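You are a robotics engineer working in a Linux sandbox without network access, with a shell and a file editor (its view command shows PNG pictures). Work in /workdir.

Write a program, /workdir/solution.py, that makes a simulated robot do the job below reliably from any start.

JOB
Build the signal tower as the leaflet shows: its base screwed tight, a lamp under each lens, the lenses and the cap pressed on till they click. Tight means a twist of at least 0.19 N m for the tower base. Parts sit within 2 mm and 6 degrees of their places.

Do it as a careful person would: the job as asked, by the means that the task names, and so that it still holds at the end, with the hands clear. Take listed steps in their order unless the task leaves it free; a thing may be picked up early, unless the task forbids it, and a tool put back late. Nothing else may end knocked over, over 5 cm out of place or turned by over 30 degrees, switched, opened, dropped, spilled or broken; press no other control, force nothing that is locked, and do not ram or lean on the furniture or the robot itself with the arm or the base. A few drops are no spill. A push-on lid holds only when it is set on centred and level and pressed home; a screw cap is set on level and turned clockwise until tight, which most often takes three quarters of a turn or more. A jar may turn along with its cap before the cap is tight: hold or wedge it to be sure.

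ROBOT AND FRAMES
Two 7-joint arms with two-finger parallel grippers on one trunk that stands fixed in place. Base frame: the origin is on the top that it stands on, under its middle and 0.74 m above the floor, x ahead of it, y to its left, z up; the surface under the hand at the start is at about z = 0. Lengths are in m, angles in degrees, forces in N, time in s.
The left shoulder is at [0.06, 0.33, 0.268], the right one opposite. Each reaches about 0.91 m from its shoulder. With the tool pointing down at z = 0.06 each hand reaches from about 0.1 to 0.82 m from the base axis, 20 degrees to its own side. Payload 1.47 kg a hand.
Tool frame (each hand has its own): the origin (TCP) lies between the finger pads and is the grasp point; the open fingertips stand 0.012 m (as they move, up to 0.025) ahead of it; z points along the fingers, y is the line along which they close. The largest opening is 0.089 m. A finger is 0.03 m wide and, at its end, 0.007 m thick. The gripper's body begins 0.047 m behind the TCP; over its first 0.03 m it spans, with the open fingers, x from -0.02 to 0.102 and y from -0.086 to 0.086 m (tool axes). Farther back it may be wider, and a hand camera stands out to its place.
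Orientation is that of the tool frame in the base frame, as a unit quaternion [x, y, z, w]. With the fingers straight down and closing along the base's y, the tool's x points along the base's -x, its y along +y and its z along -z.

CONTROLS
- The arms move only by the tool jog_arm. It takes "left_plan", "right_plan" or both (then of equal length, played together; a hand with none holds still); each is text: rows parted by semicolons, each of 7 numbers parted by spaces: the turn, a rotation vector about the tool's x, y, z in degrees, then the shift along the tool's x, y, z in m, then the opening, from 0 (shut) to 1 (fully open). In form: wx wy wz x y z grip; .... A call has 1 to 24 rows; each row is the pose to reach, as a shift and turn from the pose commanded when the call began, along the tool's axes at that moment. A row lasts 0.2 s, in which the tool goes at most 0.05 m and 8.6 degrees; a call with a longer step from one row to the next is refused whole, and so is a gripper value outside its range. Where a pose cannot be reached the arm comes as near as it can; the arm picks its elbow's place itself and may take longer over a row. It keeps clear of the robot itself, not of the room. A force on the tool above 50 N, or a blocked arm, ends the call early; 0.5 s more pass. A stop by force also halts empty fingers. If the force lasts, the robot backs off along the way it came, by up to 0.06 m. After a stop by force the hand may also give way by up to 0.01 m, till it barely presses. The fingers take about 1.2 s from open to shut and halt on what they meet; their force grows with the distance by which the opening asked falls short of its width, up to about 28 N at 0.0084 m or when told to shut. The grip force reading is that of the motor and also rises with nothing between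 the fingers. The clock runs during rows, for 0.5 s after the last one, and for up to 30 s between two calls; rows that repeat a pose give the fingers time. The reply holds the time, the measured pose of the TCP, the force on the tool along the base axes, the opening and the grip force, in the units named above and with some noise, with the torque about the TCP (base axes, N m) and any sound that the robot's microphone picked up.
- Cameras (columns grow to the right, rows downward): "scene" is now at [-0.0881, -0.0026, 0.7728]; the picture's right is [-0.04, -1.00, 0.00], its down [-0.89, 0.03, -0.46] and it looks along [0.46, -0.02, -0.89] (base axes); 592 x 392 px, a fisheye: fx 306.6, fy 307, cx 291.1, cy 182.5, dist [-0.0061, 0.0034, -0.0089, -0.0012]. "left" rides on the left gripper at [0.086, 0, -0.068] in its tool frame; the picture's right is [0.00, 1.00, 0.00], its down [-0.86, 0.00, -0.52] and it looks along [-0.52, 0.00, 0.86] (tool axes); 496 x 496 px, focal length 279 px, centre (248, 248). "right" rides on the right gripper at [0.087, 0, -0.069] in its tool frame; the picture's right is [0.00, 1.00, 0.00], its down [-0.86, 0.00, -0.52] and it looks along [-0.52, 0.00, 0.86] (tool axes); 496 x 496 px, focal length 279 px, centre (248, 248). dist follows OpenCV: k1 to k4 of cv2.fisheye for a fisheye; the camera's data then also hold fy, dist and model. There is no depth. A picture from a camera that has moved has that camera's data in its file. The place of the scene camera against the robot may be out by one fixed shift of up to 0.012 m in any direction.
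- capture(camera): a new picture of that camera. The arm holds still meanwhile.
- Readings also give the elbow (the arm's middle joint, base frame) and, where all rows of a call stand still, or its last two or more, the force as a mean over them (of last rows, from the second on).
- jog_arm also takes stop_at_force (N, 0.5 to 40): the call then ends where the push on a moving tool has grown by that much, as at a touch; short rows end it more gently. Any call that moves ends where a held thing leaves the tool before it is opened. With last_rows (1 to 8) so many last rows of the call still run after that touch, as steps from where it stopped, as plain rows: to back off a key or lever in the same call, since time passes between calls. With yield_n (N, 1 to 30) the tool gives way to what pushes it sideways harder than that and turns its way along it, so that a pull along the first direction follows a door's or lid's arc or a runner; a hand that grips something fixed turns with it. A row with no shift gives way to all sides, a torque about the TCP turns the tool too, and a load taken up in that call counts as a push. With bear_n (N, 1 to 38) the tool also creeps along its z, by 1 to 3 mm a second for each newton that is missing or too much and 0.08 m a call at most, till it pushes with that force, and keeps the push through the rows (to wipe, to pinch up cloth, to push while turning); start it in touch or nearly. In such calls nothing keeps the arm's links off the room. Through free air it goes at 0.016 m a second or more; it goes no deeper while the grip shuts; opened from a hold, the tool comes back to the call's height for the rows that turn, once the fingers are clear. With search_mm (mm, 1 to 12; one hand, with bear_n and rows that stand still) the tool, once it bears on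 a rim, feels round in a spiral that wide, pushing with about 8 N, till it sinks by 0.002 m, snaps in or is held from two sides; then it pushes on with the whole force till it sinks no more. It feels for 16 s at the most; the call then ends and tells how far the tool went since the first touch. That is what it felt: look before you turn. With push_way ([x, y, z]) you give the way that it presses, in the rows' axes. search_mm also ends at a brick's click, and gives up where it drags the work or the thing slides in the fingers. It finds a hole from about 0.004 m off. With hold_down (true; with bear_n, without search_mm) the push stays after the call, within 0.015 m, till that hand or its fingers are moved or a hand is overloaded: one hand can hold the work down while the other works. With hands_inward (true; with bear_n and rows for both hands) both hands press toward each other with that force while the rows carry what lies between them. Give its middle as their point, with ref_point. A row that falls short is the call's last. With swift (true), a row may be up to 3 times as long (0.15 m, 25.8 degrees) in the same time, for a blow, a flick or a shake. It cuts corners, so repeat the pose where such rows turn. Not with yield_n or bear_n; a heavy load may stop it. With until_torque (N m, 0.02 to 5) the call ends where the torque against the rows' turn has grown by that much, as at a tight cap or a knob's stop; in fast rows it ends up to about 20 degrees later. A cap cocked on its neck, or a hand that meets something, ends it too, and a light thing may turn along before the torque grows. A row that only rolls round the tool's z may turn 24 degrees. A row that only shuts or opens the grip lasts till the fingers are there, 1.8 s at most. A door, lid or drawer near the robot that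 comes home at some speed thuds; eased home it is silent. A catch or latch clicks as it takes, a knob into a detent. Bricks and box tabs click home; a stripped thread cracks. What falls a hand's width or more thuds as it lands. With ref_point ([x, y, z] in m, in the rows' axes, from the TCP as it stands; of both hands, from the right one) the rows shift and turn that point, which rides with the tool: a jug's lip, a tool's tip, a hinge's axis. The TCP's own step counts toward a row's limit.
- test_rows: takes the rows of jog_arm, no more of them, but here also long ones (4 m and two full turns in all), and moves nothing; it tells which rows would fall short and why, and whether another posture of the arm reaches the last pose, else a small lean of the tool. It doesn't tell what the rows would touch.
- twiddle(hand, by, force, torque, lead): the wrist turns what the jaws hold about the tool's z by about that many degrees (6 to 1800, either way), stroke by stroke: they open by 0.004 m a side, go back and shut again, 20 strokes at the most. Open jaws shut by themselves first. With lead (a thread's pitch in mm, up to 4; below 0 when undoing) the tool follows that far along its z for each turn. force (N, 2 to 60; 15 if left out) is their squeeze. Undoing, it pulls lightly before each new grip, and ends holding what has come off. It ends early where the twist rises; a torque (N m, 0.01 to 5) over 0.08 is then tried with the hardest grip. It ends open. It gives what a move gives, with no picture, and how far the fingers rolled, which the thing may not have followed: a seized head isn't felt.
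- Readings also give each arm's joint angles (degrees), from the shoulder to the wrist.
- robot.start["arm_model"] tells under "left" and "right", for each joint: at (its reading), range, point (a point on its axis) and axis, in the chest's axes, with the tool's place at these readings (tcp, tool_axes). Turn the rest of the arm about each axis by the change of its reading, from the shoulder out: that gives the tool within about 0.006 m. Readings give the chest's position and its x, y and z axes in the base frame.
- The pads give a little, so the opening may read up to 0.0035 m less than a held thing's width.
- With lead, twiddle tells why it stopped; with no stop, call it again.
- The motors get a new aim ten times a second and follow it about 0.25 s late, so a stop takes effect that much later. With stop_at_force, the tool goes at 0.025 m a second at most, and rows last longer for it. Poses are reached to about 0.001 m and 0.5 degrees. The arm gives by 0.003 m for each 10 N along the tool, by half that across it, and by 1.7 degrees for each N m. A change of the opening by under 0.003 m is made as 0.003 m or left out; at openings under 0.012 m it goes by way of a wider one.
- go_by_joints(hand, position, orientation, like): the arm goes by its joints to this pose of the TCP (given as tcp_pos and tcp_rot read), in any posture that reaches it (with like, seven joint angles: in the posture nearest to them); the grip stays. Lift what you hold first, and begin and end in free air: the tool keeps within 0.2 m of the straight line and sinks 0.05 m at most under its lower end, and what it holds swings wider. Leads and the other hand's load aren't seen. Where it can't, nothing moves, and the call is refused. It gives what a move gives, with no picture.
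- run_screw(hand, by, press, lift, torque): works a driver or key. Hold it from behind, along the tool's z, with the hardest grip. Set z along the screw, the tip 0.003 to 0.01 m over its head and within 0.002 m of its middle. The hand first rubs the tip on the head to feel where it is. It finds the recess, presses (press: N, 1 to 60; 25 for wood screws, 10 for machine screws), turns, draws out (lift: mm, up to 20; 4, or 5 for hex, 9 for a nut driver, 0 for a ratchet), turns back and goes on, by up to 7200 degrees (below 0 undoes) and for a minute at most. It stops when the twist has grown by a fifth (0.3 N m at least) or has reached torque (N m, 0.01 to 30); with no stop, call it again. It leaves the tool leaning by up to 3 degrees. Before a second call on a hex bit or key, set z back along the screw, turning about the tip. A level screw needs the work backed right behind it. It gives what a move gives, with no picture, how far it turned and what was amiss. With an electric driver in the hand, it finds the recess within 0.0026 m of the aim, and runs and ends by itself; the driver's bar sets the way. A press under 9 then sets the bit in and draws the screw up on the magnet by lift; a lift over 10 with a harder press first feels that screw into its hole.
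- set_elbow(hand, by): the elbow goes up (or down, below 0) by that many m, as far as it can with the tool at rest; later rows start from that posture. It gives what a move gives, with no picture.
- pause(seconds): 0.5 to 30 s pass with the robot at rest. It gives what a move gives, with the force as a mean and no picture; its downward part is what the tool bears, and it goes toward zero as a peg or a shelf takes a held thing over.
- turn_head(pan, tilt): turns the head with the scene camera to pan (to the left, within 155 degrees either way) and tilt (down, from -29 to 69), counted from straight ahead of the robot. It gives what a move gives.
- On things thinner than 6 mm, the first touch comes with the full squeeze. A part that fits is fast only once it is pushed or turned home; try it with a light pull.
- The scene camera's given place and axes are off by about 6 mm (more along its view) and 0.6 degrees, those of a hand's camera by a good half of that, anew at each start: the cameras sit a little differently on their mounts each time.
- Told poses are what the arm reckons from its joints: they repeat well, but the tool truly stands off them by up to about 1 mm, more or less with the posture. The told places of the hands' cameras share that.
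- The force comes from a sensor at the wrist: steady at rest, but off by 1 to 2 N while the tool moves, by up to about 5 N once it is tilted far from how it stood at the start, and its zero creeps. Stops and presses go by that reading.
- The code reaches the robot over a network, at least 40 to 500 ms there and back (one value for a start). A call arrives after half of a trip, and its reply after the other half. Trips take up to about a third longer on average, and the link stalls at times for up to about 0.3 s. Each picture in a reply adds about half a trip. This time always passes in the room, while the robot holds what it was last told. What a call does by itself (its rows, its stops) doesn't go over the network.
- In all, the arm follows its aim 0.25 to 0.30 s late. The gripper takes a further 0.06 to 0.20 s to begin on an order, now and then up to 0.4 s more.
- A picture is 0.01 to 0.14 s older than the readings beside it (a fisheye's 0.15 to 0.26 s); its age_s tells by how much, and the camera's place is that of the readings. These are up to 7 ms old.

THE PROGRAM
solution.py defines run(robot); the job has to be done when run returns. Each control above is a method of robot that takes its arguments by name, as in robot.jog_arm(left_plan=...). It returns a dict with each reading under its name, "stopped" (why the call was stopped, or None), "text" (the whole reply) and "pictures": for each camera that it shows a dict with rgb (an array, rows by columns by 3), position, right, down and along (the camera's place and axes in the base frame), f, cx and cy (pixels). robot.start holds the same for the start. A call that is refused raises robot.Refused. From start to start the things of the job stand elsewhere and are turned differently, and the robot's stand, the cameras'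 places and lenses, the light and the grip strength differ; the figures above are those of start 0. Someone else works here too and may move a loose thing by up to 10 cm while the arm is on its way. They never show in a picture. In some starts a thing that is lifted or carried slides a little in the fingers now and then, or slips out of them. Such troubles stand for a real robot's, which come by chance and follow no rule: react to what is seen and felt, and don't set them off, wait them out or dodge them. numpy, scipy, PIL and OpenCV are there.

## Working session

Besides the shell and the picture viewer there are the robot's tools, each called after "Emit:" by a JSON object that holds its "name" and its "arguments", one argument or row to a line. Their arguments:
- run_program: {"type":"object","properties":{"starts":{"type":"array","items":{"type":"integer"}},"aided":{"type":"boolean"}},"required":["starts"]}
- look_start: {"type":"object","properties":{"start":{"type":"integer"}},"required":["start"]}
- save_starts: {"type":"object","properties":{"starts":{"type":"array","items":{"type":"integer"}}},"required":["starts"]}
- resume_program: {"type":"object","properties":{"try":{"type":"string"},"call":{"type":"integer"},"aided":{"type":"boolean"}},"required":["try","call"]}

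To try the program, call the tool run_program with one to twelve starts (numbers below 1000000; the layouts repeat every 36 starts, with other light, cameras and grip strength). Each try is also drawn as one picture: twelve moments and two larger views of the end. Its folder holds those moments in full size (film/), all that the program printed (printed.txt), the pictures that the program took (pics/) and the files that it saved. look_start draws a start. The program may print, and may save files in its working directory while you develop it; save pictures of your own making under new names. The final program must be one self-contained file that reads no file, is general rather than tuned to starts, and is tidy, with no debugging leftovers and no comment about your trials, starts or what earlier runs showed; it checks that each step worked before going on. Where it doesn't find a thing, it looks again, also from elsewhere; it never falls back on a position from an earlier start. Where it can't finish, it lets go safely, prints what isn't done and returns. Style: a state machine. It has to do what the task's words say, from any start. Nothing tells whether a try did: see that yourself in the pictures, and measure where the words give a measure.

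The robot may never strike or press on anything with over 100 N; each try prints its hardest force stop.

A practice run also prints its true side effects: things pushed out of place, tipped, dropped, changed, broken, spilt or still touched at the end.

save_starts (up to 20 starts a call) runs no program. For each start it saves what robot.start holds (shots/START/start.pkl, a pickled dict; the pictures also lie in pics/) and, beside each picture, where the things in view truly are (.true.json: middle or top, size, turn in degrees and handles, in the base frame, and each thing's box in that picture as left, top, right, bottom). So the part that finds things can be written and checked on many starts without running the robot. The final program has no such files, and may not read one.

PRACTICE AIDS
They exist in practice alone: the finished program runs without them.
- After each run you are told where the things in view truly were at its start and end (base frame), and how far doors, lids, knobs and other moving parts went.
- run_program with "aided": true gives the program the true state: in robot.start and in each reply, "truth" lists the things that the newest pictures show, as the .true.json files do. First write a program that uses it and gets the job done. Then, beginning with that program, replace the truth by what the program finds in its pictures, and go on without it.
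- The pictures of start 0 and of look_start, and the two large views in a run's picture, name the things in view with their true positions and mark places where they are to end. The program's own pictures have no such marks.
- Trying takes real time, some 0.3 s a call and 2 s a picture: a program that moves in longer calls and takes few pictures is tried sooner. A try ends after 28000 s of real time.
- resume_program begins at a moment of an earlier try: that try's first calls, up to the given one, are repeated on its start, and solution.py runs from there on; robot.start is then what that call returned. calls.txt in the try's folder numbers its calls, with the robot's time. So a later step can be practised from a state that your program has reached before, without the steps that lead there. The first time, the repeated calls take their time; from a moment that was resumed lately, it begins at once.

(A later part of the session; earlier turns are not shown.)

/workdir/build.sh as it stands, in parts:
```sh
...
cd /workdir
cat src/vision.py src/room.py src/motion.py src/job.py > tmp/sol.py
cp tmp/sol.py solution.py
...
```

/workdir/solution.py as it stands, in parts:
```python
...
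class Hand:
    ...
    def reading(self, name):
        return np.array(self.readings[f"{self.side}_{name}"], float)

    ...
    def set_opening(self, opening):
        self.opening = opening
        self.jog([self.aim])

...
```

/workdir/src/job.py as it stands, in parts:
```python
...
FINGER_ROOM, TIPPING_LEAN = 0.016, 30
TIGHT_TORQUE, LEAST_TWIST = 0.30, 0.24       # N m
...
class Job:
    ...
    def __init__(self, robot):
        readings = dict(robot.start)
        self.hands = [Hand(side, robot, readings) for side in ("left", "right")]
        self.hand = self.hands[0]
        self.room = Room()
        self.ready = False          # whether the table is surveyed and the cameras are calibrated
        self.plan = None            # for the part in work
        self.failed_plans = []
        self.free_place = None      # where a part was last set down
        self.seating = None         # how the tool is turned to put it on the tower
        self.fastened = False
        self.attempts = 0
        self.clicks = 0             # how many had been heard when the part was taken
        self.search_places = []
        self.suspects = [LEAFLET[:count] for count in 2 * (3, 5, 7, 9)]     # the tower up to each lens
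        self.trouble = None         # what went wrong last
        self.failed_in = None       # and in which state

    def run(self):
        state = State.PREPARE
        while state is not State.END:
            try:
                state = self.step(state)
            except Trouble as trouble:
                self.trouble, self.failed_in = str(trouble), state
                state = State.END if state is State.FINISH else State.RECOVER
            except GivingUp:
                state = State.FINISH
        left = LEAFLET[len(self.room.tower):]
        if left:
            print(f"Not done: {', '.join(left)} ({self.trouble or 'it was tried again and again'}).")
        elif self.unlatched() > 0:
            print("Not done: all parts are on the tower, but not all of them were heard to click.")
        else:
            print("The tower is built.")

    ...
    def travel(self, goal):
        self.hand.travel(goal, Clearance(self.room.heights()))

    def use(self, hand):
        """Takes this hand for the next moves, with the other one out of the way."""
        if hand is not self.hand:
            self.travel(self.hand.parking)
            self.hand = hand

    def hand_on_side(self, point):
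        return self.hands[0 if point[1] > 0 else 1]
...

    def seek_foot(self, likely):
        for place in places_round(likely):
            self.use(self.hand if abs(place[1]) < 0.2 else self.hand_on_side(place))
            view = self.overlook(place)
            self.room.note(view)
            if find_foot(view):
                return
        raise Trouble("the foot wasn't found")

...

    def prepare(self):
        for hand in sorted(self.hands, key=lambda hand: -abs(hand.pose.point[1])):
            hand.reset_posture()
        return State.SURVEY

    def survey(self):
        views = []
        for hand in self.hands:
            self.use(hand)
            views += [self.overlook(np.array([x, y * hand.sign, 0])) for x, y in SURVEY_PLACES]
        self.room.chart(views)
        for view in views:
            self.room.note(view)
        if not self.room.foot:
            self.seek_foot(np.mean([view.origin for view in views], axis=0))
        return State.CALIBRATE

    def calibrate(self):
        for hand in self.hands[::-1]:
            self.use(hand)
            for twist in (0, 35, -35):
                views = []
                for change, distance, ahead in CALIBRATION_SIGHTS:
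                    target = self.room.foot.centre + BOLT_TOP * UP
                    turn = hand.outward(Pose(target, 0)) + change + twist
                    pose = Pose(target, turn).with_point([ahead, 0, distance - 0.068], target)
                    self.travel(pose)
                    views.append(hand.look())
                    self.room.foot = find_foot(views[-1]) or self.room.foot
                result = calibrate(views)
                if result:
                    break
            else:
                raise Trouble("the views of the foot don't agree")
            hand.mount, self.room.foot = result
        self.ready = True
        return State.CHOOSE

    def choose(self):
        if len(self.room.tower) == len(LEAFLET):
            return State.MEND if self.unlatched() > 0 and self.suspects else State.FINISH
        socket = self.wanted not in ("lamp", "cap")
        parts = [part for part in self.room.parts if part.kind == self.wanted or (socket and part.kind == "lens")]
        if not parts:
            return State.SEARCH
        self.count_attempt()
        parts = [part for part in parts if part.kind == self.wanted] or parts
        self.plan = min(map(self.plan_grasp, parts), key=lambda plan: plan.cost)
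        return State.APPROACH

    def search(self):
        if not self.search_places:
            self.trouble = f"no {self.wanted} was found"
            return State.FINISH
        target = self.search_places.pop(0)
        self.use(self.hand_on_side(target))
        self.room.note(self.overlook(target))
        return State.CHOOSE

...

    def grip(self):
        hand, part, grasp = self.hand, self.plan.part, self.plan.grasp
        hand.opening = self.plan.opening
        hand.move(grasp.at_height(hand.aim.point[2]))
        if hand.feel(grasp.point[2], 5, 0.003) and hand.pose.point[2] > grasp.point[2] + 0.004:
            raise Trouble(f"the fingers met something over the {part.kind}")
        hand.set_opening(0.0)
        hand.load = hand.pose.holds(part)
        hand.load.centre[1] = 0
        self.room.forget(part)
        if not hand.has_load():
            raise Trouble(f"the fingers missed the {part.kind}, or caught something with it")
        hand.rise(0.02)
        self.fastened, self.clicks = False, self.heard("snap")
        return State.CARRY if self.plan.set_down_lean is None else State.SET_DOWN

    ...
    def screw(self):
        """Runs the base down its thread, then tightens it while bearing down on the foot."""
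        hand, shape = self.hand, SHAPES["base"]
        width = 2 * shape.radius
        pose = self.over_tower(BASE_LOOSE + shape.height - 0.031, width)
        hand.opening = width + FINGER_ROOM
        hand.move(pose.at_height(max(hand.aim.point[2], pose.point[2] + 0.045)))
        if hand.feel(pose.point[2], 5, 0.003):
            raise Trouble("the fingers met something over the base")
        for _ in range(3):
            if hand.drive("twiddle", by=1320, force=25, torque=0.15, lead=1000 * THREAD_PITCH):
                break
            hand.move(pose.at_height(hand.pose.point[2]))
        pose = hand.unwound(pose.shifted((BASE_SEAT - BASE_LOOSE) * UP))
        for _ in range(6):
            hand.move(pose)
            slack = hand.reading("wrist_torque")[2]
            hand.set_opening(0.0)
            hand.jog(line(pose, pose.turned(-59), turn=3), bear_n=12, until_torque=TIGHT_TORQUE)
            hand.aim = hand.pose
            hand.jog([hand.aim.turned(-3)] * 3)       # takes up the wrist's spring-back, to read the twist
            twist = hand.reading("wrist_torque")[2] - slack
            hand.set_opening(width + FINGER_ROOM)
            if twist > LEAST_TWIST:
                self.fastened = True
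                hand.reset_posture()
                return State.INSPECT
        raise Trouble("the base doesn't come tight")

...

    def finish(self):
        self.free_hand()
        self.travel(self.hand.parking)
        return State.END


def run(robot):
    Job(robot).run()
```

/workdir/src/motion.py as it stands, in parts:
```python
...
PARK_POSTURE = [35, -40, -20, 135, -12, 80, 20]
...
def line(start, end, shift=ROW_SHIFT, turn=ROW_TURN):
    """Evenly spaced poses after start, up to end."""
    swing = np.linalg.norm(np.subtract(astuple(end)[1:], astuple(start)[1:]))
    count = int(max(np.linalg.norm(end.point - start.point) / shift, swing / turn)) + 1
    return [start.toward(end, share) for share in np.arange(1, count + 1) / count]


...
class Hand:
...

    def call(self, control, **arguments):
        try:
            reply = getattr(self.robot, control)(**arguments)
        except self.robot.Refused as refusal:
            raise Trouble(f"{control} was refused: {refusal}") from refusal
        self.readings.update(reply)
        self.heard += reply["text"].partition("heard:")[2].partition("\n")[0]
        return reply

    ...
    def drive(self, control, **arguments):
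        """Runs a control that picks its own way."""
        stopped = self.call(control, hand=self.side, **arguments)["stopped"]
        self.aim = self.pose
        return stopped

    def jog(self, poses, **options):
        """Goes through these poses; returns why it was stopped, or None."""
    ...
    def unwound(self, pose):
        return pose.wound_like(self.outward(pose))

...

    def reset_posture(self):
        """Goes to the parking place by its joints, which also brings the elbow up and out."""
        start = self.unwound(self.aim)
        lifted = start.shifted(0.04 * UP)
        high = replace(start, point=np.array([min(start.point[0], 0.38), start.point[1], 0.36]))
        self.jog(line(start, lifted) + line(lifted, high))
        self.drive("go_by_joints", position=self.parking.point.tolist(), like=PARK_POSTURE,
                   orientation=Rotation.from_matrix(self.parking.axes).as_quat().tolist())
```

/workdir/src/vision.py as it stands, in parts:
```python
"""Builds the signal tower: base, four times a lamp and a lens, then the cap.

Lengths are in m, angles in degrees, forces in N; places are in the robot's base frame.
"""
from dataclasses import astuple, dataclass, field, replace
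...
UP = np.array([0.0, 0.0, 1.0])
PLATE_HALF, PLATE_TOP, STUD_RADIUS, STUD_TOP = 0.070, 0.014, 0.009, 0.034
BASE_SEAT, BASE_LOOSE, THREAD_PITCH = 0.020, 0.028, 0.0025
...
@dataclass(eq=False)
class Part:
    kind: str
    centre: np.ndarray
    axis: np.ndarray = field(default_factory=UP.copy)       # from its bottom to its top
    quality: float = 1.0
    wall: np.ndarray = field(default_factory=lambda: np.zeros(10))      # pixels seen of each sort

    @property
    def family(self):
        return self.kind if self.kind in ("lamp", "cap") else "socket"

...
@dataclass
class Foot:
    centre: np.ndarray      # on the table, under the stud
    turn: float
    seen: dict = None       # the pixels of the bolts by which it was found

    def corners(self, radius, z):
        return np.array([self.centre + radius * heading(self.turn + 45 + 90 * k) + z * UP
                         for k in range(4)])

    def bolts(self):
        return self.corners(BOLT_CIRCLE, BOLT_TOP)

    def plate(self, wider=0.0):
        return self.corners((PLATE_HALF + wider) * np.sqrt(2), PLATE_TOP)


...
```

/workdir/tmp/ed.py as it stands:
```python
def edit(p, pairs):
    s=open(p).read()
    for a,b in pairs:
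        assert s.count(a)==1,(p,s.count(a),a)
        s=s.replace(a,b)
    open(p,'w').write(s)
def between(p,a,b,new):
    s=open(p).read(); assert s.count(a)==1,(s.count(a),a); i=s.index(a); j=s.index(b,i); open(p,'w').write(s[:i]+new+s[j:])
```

Emit:
{"name": "resume_program", "arguments": {
  "try": "052_start1022",
  "call": 408,
  "aided": true
}}

```text
start 1022: the program ran to its end; ended at 936 s after 38 calls; force stops 0; side effects: none; picture: runs/057_start1022/film.png
truly, at the start (base frame, m): weighted tower foot middle [0.291, 0.01, 0.017], turned 105.0 degrees; plug-in lamp middle [0.397, 0.309, 0.016], turned -47.0 degrees; plug-in lamp middle [0.425, 0.223, 0.02], turned 143.0 degrees; plug-in lamp middle [0.294, 0.219, 0.02], turned 64.0 degrees; plug-in lamp middle [0.319, 0.157, 0.02], turned -64.0 degrees; tower base middle [0.155, 0.227, 0.02], turned -3.0 degrees; green lens middle [0.332, -0.261, 0.026], turned 90.0 degrees; blue lens middle [0.25, -0.179, 0.026], turned 90.0 degrees; orange lens middle [0.332, -0.179, 0.026], turned 90.0 degrees; red lens middle [0.412, -0.208, 0.022], turned -147.0 degrees; tower cap middle [0.366, 0.236, 0.014], turned 90.0 degrees; box of terminals middle [0.748, 0.265, 0.165], turned -89.0 degrees; lamp tray middle [0.321, 0.2, 0.007], turned -90.0 degrees; signal tower leaflet middle [0.569, -0.026, 0.133], turned -91.0 degrees; box of wood screws middle [0.733, 0.126, 0.17], turned -91.0 degrees; box of crimp lugs middle [0.738, 0.417, 0.16], turned -91.0 degrees
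truly, at the end (base frame, m): weighted tower foot middle [0.291, 0.01, 0.017], turned 105.0 degrees; tower base middle [0.291, 0.01, 0.04], turned 5.0 degrees; green lens middle [0.291, 0.01, 0.076], turned 90.0 degrees; blue lens middle [0.291, 0.01, 0.114], turned 114.0 degrees; orange lens middle [0.291, 0.01, 0.152], turned 122.0 degrees; red lens middle [0.291, 0.01, 0.191], turned -146.0 degrees; tower cap middle [0.291, 0.01, 0.217], turned 111.0 degrees; orange work t-shirt middle [0.273, 0.519, 0.04], its own corners (two of the hem, then the upper outer ends) [[0.152, 0.522, 0.002], [0.282, 0.531, 0.002], [0.176, 0.406, 0.009], [0.188, 0.583, 0.001]], the middle of its top edge [0.388, 0.493, 0.005], 14% lying open; lens tray middle [0.291, -0.22, 0.006], turned -90.0 degrees; lamp tray middle [0.321, 0.2, 0.007], turned -90.0 degrees
pops 1 snaps 5
The tower is built.
calls 446 time 936.2
```

```bash
cd /workdir && awk '/== MEND/{f=1} f' runs/057_start1022/log.txt | cut -c1-170 | awk 'NR<9 || NR>14'; grep -E "\[[-0-9]+, (7[0-9]|-9[0-9])," runs/052_start{1007,1046,1049}/log.txt | cut -c1-170 | head -20
```

```text
== MEND  #425
 #426 t893 jog l r4  p[290.4   8.8 360.3] y-70 l-0 F[ 0.2  0.2 -0.3] Tz0.01 g66.4 e52  
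 #427 t896 go_ l r1  p[299.6 399.7 339.8] y0 l-0 F[0.5 0.8 0.1] Tz0.00 g66.4 e49 [22, -51, -23, 135, -18, 94, 7] 
 #428 t902 jog l r24  p[335.5  63.1 207.1] y-130 l-80 F[-0.3  1.7  1.3] Tz0.18 g66.4 e25 [113, -93, -93, 132, -15, 65, -85] 
 #429 t904 set l r1 {'by': 0.15} p[335.7  63.2 207.3] y-130 l-80 F[-0.9  1.2  1.1] Tz0.19 g66.4 e39 [116, -63, -98, 132, 15, 65, -111] 
 #430 t906 jog l r9  p[336.4  62.8  86.5] y-130 l-80 F[-0.8  1.3  1.5] Tz0.20 g66.4 e34 [125, -71, -115, 128, 7, 60, -120] 
 #431 t908 jog l r4  p[298.6  18.1  75.9] y-130 l-80 F[-1.1  1.1  1.1] Tz0.22 g66.4 e33  
 #432 t910 jog l r1  p[298.6  18.3  75.8] y-130 l-80 F[-1.2  1.6  1.5] Tz0.29 g49.6 e33  
 #439 t920 jog l r3  p[298.6  18.2  75. ] y-130 l-81 F[-0.4  0.2 18.9] Tz0.26 g49.6 e33  
 #440 t922 jog l r3  p[298.7  18.2  74.4] y-130 l-81 F[-0.5  2.4 22.2] Tz0.22 g49.6 e33  ['heard: snap']
 #441 t924 jog l r7  p[298.6  18.1  74.5] y-130 l-80 F[-0.6  1.1  1.2] Tz0.11 g49.6 e33 [130, -73, -116, 134, 8, 50, -121] 
 #442 t926 jog l r1  p[298.5  18.1  74.6] y-130 l-80 F[-0.7  1.3  1. ] Tz0.19 g66.4 e33  
 #443 t928 jog l r5  p[336.7  63.7  86.9] y-130 l-80 F[-1.   1.4  1. ] Tz0.23 g66.4 e34  
== CHOOSE  #443
== FINISH  #443
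 #444 t929 jog l r3  p[336.6  63.6  86.9] y-130 l-80 F[-0.9  1.2  0.9] Tz0.20 g66.4 e34  
 #445 t930 jog l r1  p[336.5  63.7  86.9] y-130 l-80 F[-0.8  0.9  1.1] Tz0.17 g82.4 e34  
 #446 t936 jog l r24  p[299.7 400.  340.1] y0 l-0 F[-0.1  0.5  0.4] Tz0.02 g82.4 e51 [-9, -45, -4, 135, -3, 90, -12] 
runs/052_start1007/log.txt: #324 t653 jog l r22  p[164.3  34.1 235.5] y-40 l0 F[ 0.1  0.7 -0.5] Tz0.00 g18.0 [163, 79, -126, 138, 54, 104, -23] 
runs/052_start1007/log.txt: #328 t661 jog l r24 {'stop_at_force': 3.0} p[222.1 -12.5 206.2] y-40 l-0 F[-0.1  0.4 -0.5] Tz0.00 g18.0 [153, 72, -115, 132, 60, 95, -24] 
runs/052_start1007/log.txt: #329 t663 jog l r8 {'stop_at_force': 3.0} p[222.3 -12.6 205.9] y-40 l-0 F[-0.2  0.7  0.1] Tz-0.01 g18.0 [153, 71, -115, 132, 60, 95, -24] ["st
runs/052_start1007/log.txt: #339 t675 jog l r7  p[165.1  35.2 257.9] y-40 l-0 F[ 0.   0.4 -0.4] Tz0.00 g74.8 [164, 75, -129, 136, 51, 104, -22] 
runs/052_start1007/log.txt: #391 t766 jog l r16  p[164.7  34.8 274.1] y-40 l-0 F[ 0.2  0.5 -0.3] Tz0.00 g48.8 [162, 76, -131, 133, 50, 107, -23] 
runs/052_start1007/log.txt: #396 t773 jog l r14 {'stop_at_force': 3.0} p[222.2 -13.  239.9] y-40 l0 F[ 0.   0.5 -0.2] Tz0.00 g48.8 [151, 70, -119, 127, 56, 99, -24] 
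runs/052_start1007/log.txt: #403 t784 jog l r11 {'stop_at_force': 3.0} p[222.1 -12.4 254.2] y-40 l-0 F[0.  0.4 0. ] Tz0.01 g0.0 [150, 70, -121, 126, 56, 101, -24] 
runs/052_start1007/log.txt: #417 t802 jog l r9  p[222.4 -12.6 251.4] y-40 l-0 F[-0.1  0.3  0.8] Tz-0.01 g0.0 [151, 70, -120, 126, 56, 100, -24] 
runs/052_start1007/log.txt: #421 t807 jog l r7  p[164.8  35.3 287.8] y-40 l-0 F[-0.1  0.3 -0.1] Tz0.00 g75.2 [161, 75, -132, 131, 49, 108, -23] 
runs/052_start1046/log.txt: #308 t703 jog l r17  p[436.2 410.3  49.7] y100 l-60 F[-0.1 -1.  -0.1] Tz-0.03 g17.2 [90, 78, -71, 133, 26, 53, 95] 
runs/052_start1046/log.txt: #309 t707 jog l r21 {'stop_at_force': 3.0} p[436.5 409.9  31.5] y100 l-60 F[-0.2 -1.1  0.7] Tz-0.03 g17.2 [89, 79, -69, 132, 27, 52, 97] ["sto
runs/052_start1049/log.txt: #372 t842 jog l r16  p[403.8 383.5  81.9] y-90 l-0 F[ 0.4 -0.1  0.2] Tz-0.01 g66.1 [81, -96, -78, 145, -83, 102, -44] 
runs/052_start1049/log.txt: #374 t846 jog l r7  p[404.6 309.7  51.9] y-90 l-0 F[0.2 0.4 0.4] Tz0.00 g66.1 [91, -96, -83, 147, -88, 98, -32] 
runs/052_start1049/log.txt: #377 t851 jog l r8 {'stop_at_force': 5} p[403.9 310.7  30.4] y-90 l0 F[0.5 0.1 0.3] Tz0.00 g66.1 [91, -96, -87, 147, -91, 96, -32] 
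```

```bash
cd /workdir && cat > tmp/e1.py <<'E'
from ed import *
between('src/motion.py','    def reset_posture(self):','XXXX' if False else '        start = self.unwound(self.aim)\n        lifted','''    def park(self):
        """Goes to the parking place by its joints, which also brings the elbow up and out."""
        self.drive("go_by_joints", position=self.parking.point.tolist(), like=PARK_POSTURE,
                   orientation=Rotation.from_matrix(self.parking.axes).as_quat().tolist())

    def withdraw(self):
        """Rises above all that may stand on the table, and parks."""
''')
edit('src/motion.py',[('''        self.jog(line(start, lifted) + line(lifted, high))
        self.drive("go_by_joints", position=self.parking.point.tolist(), like=PARK_POSTURE,
                   orientation=Rotation.from_matrix(self.parking.axes).as_quat().tolist())
''','''        self.jog(line(start, lifted) + line(lifted, high))
        self.park()
''')])
s=open('src/job.py').read().replace('reset_posture()','withdraw()'); open('src/job.py','w').write(s)
edit('src/job.py',[('''            self.travel(self.hand.parking)
            self.hand = hand
''','''            self.travel(self.hand.parking)
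            self.hand.park()
            self.hand = hand
''')])
E
PYTHONPATH=tmp python3 tmp/e1.py; ./build.sh; cat > tmp/lint.py <<'E'
import ast,re,collections
src=open('/workdir/solution.py').read(); t=ast.parse(src)
words=collections.Counter(re.findall(r'[A-Za-z_]\w*',re.sub(r'""".*?"""|#.*','',src,flags=0)))
defs=set()
for n in ast.walk(t):
    if isinstance(n,(ast.FunctionDef,ast.ClassDef)): defs.add(n.name)
    if isinstance(n,ast.Name) and isinstance(n.ctx,ast.Store): defs.add(n.id)
    if isinstance(n,ast.Attribute) and isinstance(n.ctx,ast.Store): defs.add(n.attr)
    if isinstance(n,ast.alias): defs.add(n.asname or n.name)
print('once:',sorted(d for d in defs if words[d]<2))
for f in ast.walk(t):
    if isinstance(f,ast.FunctionDef):
        st={n.id for n in ast.walk(f) if isinstance(n,ast.Name) and isinstance(n.ctx,ast.Store)}|{a.arg for a in f.args.args}
        ld={n.id for n in ast.walk(f) if isinstance(n,ast.Name) and isinstance(n.ctx,ast.Load)}
        if st-ld-{'_','self'}: print(f.name,'unused',st-ld-{'_','self'})
print('long:',[(i+1,len(l)) for i,l in enumerate(src.split('\n')) if len(l)>120])
print('no doc:',[f.name for f in ast.walk(t) if isinstance(f,(ast.FunctionDef,ast.ClassDef)) and not ast.get_docstring(f) and f.end_lineno-f.lineno>6])
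import builtins
g=set(dir(builtins))|defs|{a.arg for f in ast.walk(t) if isinstance(f,(ast.FunctionDef,ast.Lambda)) for a in f.args.args+[x for x in (f.args.vararg,f.args.kwarg) if x]}|{h.name for h in ast.walk(t) if isinstance(h,ast.ExceptHandler)}
print('undefined:',{n.id for n in ast.walk(t) if isinstance(n,ast.Name)}-g)
print(len(src.split('\n')))
E
python3 tmp/lint.py; cat build.sh; tail -18 src/motion.py
```

```text
1807 solution.py
once: ['NOTHING', 'STUD_RADIUS', 'approach', 'carry', 'choose', 'finish', 'inspect', 'mend', 'prepare', 'press', 'recover', 'screw', 'search', 'set_down', 'survey']
long: []
no doc: ['Part', 'Foot', 'State', '__init__', '__init__', '__init__', 'call', '__init__', 'run', 'seek_foot', 'survey', 'calibrate', 'choose', 'search', 'grip']
undefined: set()
1808
#!/bin/bash
# build.sh [dev]  -> solution.py
cd /workdir
cat src/vision.py src/room.py src/motion.py src/job.py > tmp/sol.py
cp tmp/sol.py solution.py
if [ "$1" = dev ]; then cat src/dev.py >> solution.py; fi
python3 -c "import ast;ast.parse(open('solution.py').read())" && wc -l solution.py
        needed = ndimage.maximum_filter1d(np.minimum(needed, 0.42), 3)
        heights = np.minimum(np.maximum.accumulate(needed), np.maximum.accumulate(needed[::-1])[::-1])
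        corners = [pose.at_height(z) for pose, z in zip(way, heights)]
        corners = [start] + corners[:-1:2] + [corners[-1], goal]
        self.follow([pose for a, b in zip(corners, corners[1:]) for pose in line(a, b, 1.5 * ROW_SHIFT, 8.4)])

    def park(self):
        """Goes to the parking place by its joints, which also brings the elbow up and out."""
        self.drive("go_by_joints", position=self.parking.point.tolist(), like=PARK_POSTURE,
                   orientation=Rotation.from_matrix(self.parking.axes).as_quat().tolist())

    def withdraw(self):
        """Rises above all that may stand on the table, and parks."""
        start = self.unwound(self.aim)
        lifted = start.shifted(0.04 * UP)
        high = replace(start, point=np.array([min(start.point[0], 0.38), start.point[1], 0.36]))
        self.jog(line(start, lifted) + line(lifted, high))
        self.park()
```

```bash
cd /workdir && cat > tmp/e1.py <<'E'
from ed import *
edit('src/vision.py',[('''"""Builds the signal tower: base, four times a lamp and a lens, then the cap.

Lengths are in m, angles in degrees, forces in N; places are in the robot's base frame.
"""''','''"""Builds the signal tower: the base, four times a lamp and a lens, then the cap.

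The class Job at the end is the state machine. It surveys the table with the hand cameras
and calibrates them on the foot's bolts. Then each part goes through

    CHOOSE > APPROACH > GRIP > CARRY > SEAT > SCREW or PRESS > INSPECT

and counts as built only once INSPECT has measured it in its place. SEARCH looks for a part
that is missing, SET_DOWN stands a fallen one up, CLEAR takes off what sits amiss, MEND presses
on a lens that has come loose, and RECOVER frees the hand after any trouble.

Lengths are in m, angles in degrees, forces in N; places are in the robot's base frame.
"""'''),
('PLATE_HALF, PLATE_TOP, STUD_RADIUS, STUD_TOP = 0.070, 0.014, 0.009, 0.034','PLATE_HALF, PLATE_TOP, STUD_TOP = 0.070, 0.014, 0.034'),
('''class Part:
''','''class Part:
    """A lamp, the cap, the base, or a lens by its colour ("lens" while that isn't known)."""
'''),
('''class Foot:
''','''class Foot:
    """The square plate with the threaded stud on which the tower stands."""
''')])
edit('src/motion.py',[('''    def call(self, control, **arguments):
''','''    def call(self, control, **arguments):
        """Runs a control of the robot and keeps its readings and sounds."""
''')])
edit('src/job.py',[('''            except Trouble as trouble:
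''','''            except (Trouble, ValueError) as trouble:
'''),
('''    def run(self):
''','''    def run(self):
        """Goes from state to state till the end, and tells what is done."""
'''),
('''    def seek_foot(self, likely):
''','''    def seek_foot(self, likely):
        """Looks at one place after another till the foot is in view."""
'''),
('''    def prepare(self):
''','''    def prepare(self):
        """Parks both hands, the outer one first."""
'''),
('''    def survey(self):
''','''    def survey(self):
        """Each hand looks over its side of the table."""
'''),
('''    def calibrate(self):
''','''    def calibrate(self):
        """Finds how each hand's camera sits on its mount, and with that where the foot stands."""
'''),
('''    def choose(self):
''','''    def choose(self):
        """Picks the next part of the leaflet, and the hand and grasp for it."""
'''),
('''    def search(self):
''','''    def search(self):
        """Looks at one more place for a part that isn't where it was."""
'''),
('''    def grip(self):
''','''    def grip(self):
        """Takes the part, and checks by the fingers' gap that it has it."""
'''),
('''    def finish(self):
''','''    def finish(self):
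        """Lets go and takes the hand away."""
''')])
E
PYTHONPATH=tmp python3 tmp/e1.py; ./build.sh; python3 tmp/lint.py; sed -n '/def call(self/,/def drive/p' src/motion.py; cat tmp/chaos.py; cat chaos.sh
```

```text
1828 solution.py
once: ['NOTHING', 'approach', 'carry', 'choose', 'finish', 'inspect', 'mend', 'prepare', 'press', 'recover', 'screw', 'search', 'set_down', 'survey']
long: []
no doc: ['State', '__init__', '__init__', '__init__', '__init__']
undefined: set()
1829
    def call(self, control, **arguments):
        """Runs a control of the robot and keeps its readings and sounds."""
        try:
            reply = getattr(self.robot, control)(**arguments)
        except self.robot.Refused as refusal:
            raise Trouble(f"{control} was refused: {refusal}") from refusal
        self.readings.update(reply)
        self.heard += reply["text"].partition("heard:")[2].partition("\n")[0]
        return reply

    def look(self):
        picture = self.call("capture", camera=self.side)["pictures"][self.side]
        if picture["position"][2] > WIDE_VIEW or not self.tints:
            self.tints.append(wood_tint(picture["rgb"]))
        return View(picture, np.median(self.tints, axis=0), self.mount, self.gap, holding=self.load is not None)

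    def drive(self, control, **arguments):

# ---- chaos: drop parts on purpose, to practise the recovery
_follow, _rng, _dropped = Hand.follow, None, set()
def follow(h, poses):
    global _rng
    spy = h.robot; job = spy.job
    if _rng is None: _rng = np.random.default_rng(int(abs(spy.start["left_tcp_pos"][0] * 1e5 + spy.start["right_tcp_pos"][1] * 1e6)) + CHAOS_SEED)
    n = len(job.room.tower)
    if h.load is not None and spy.state in ("CARRY", "SEAT") and (n, spy.state) not in _dropped and len(poses) > 1:
        _dropped.add((n, spy.state))
        if _rng.random() < (CHAOS_P if spy.state == "CARRY" else CHAOS_P / 4):
            _dropped.add((n, "SEAT"))
            k = int(_rng.integers(1, len(poses) + 1))
            h.jog(poses[:k]); c = h.pose.to_base(h.load.centre)
            h.set_opening(h.gap + 0.012); h.set_opening(0.0)
            raise Trouble(f"CHAOS dropped {h.load.kind} at {np.round(c * 1000)}")
    return _follow(h, poses)
Hand.follow = follow
#!/bin/bash
# chaos.sh P SEED : dev build that drops parts on purpose
cd /workdir; ./build.sh dev; echo "CHAOS_P, CHAOS_SEED = $1, $2" >> solution.py; cat tmp/chaos.py >> solution.py
```

```bash
cd /workdir && cat > tmp/e1.py <<'E'
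from ed import *
edit('src/job.py',[('''            twist = hand.reading("wrist_torque")[2] - slack
            hand.set_opening(width + FINGER_ROOM)
            if twist > LEAST_TWIST:
''','''            self.twist = hand.reading("wrist_torque")[2] - slack
            hand.set_opening(width + FINGER_ROOM)
            if self.twist > LEAST_TWIST:
'''),
('''        self.fastened = False
        self.attempts = 0
''','''        self.fastened = False       # whether it has been screwed or pressed on
        self.twist = 0.0            # what the base took, in N m
        self.attempts = 0
'''),
('''            print("The tower is built.")''','''            print(f"The tower is built: the base took {self.twist:.2f} N m, and the lenses and the cap clicked.")''')])
E
PYTHONPATH=tmp python3 tmp/e1.py; ./build.sh; python3 tmp/lint.py | tail -4; md5sum solution.py; cp solution.py tmp/final_v1.py
```

```text
1829 solution.py
long: []
no doc: ['State', '__init__', '__init__', '__init__', '__init__']
undefined: set()
1830
8095fa52ad193e380658e07d62f804d2  solution.py
```

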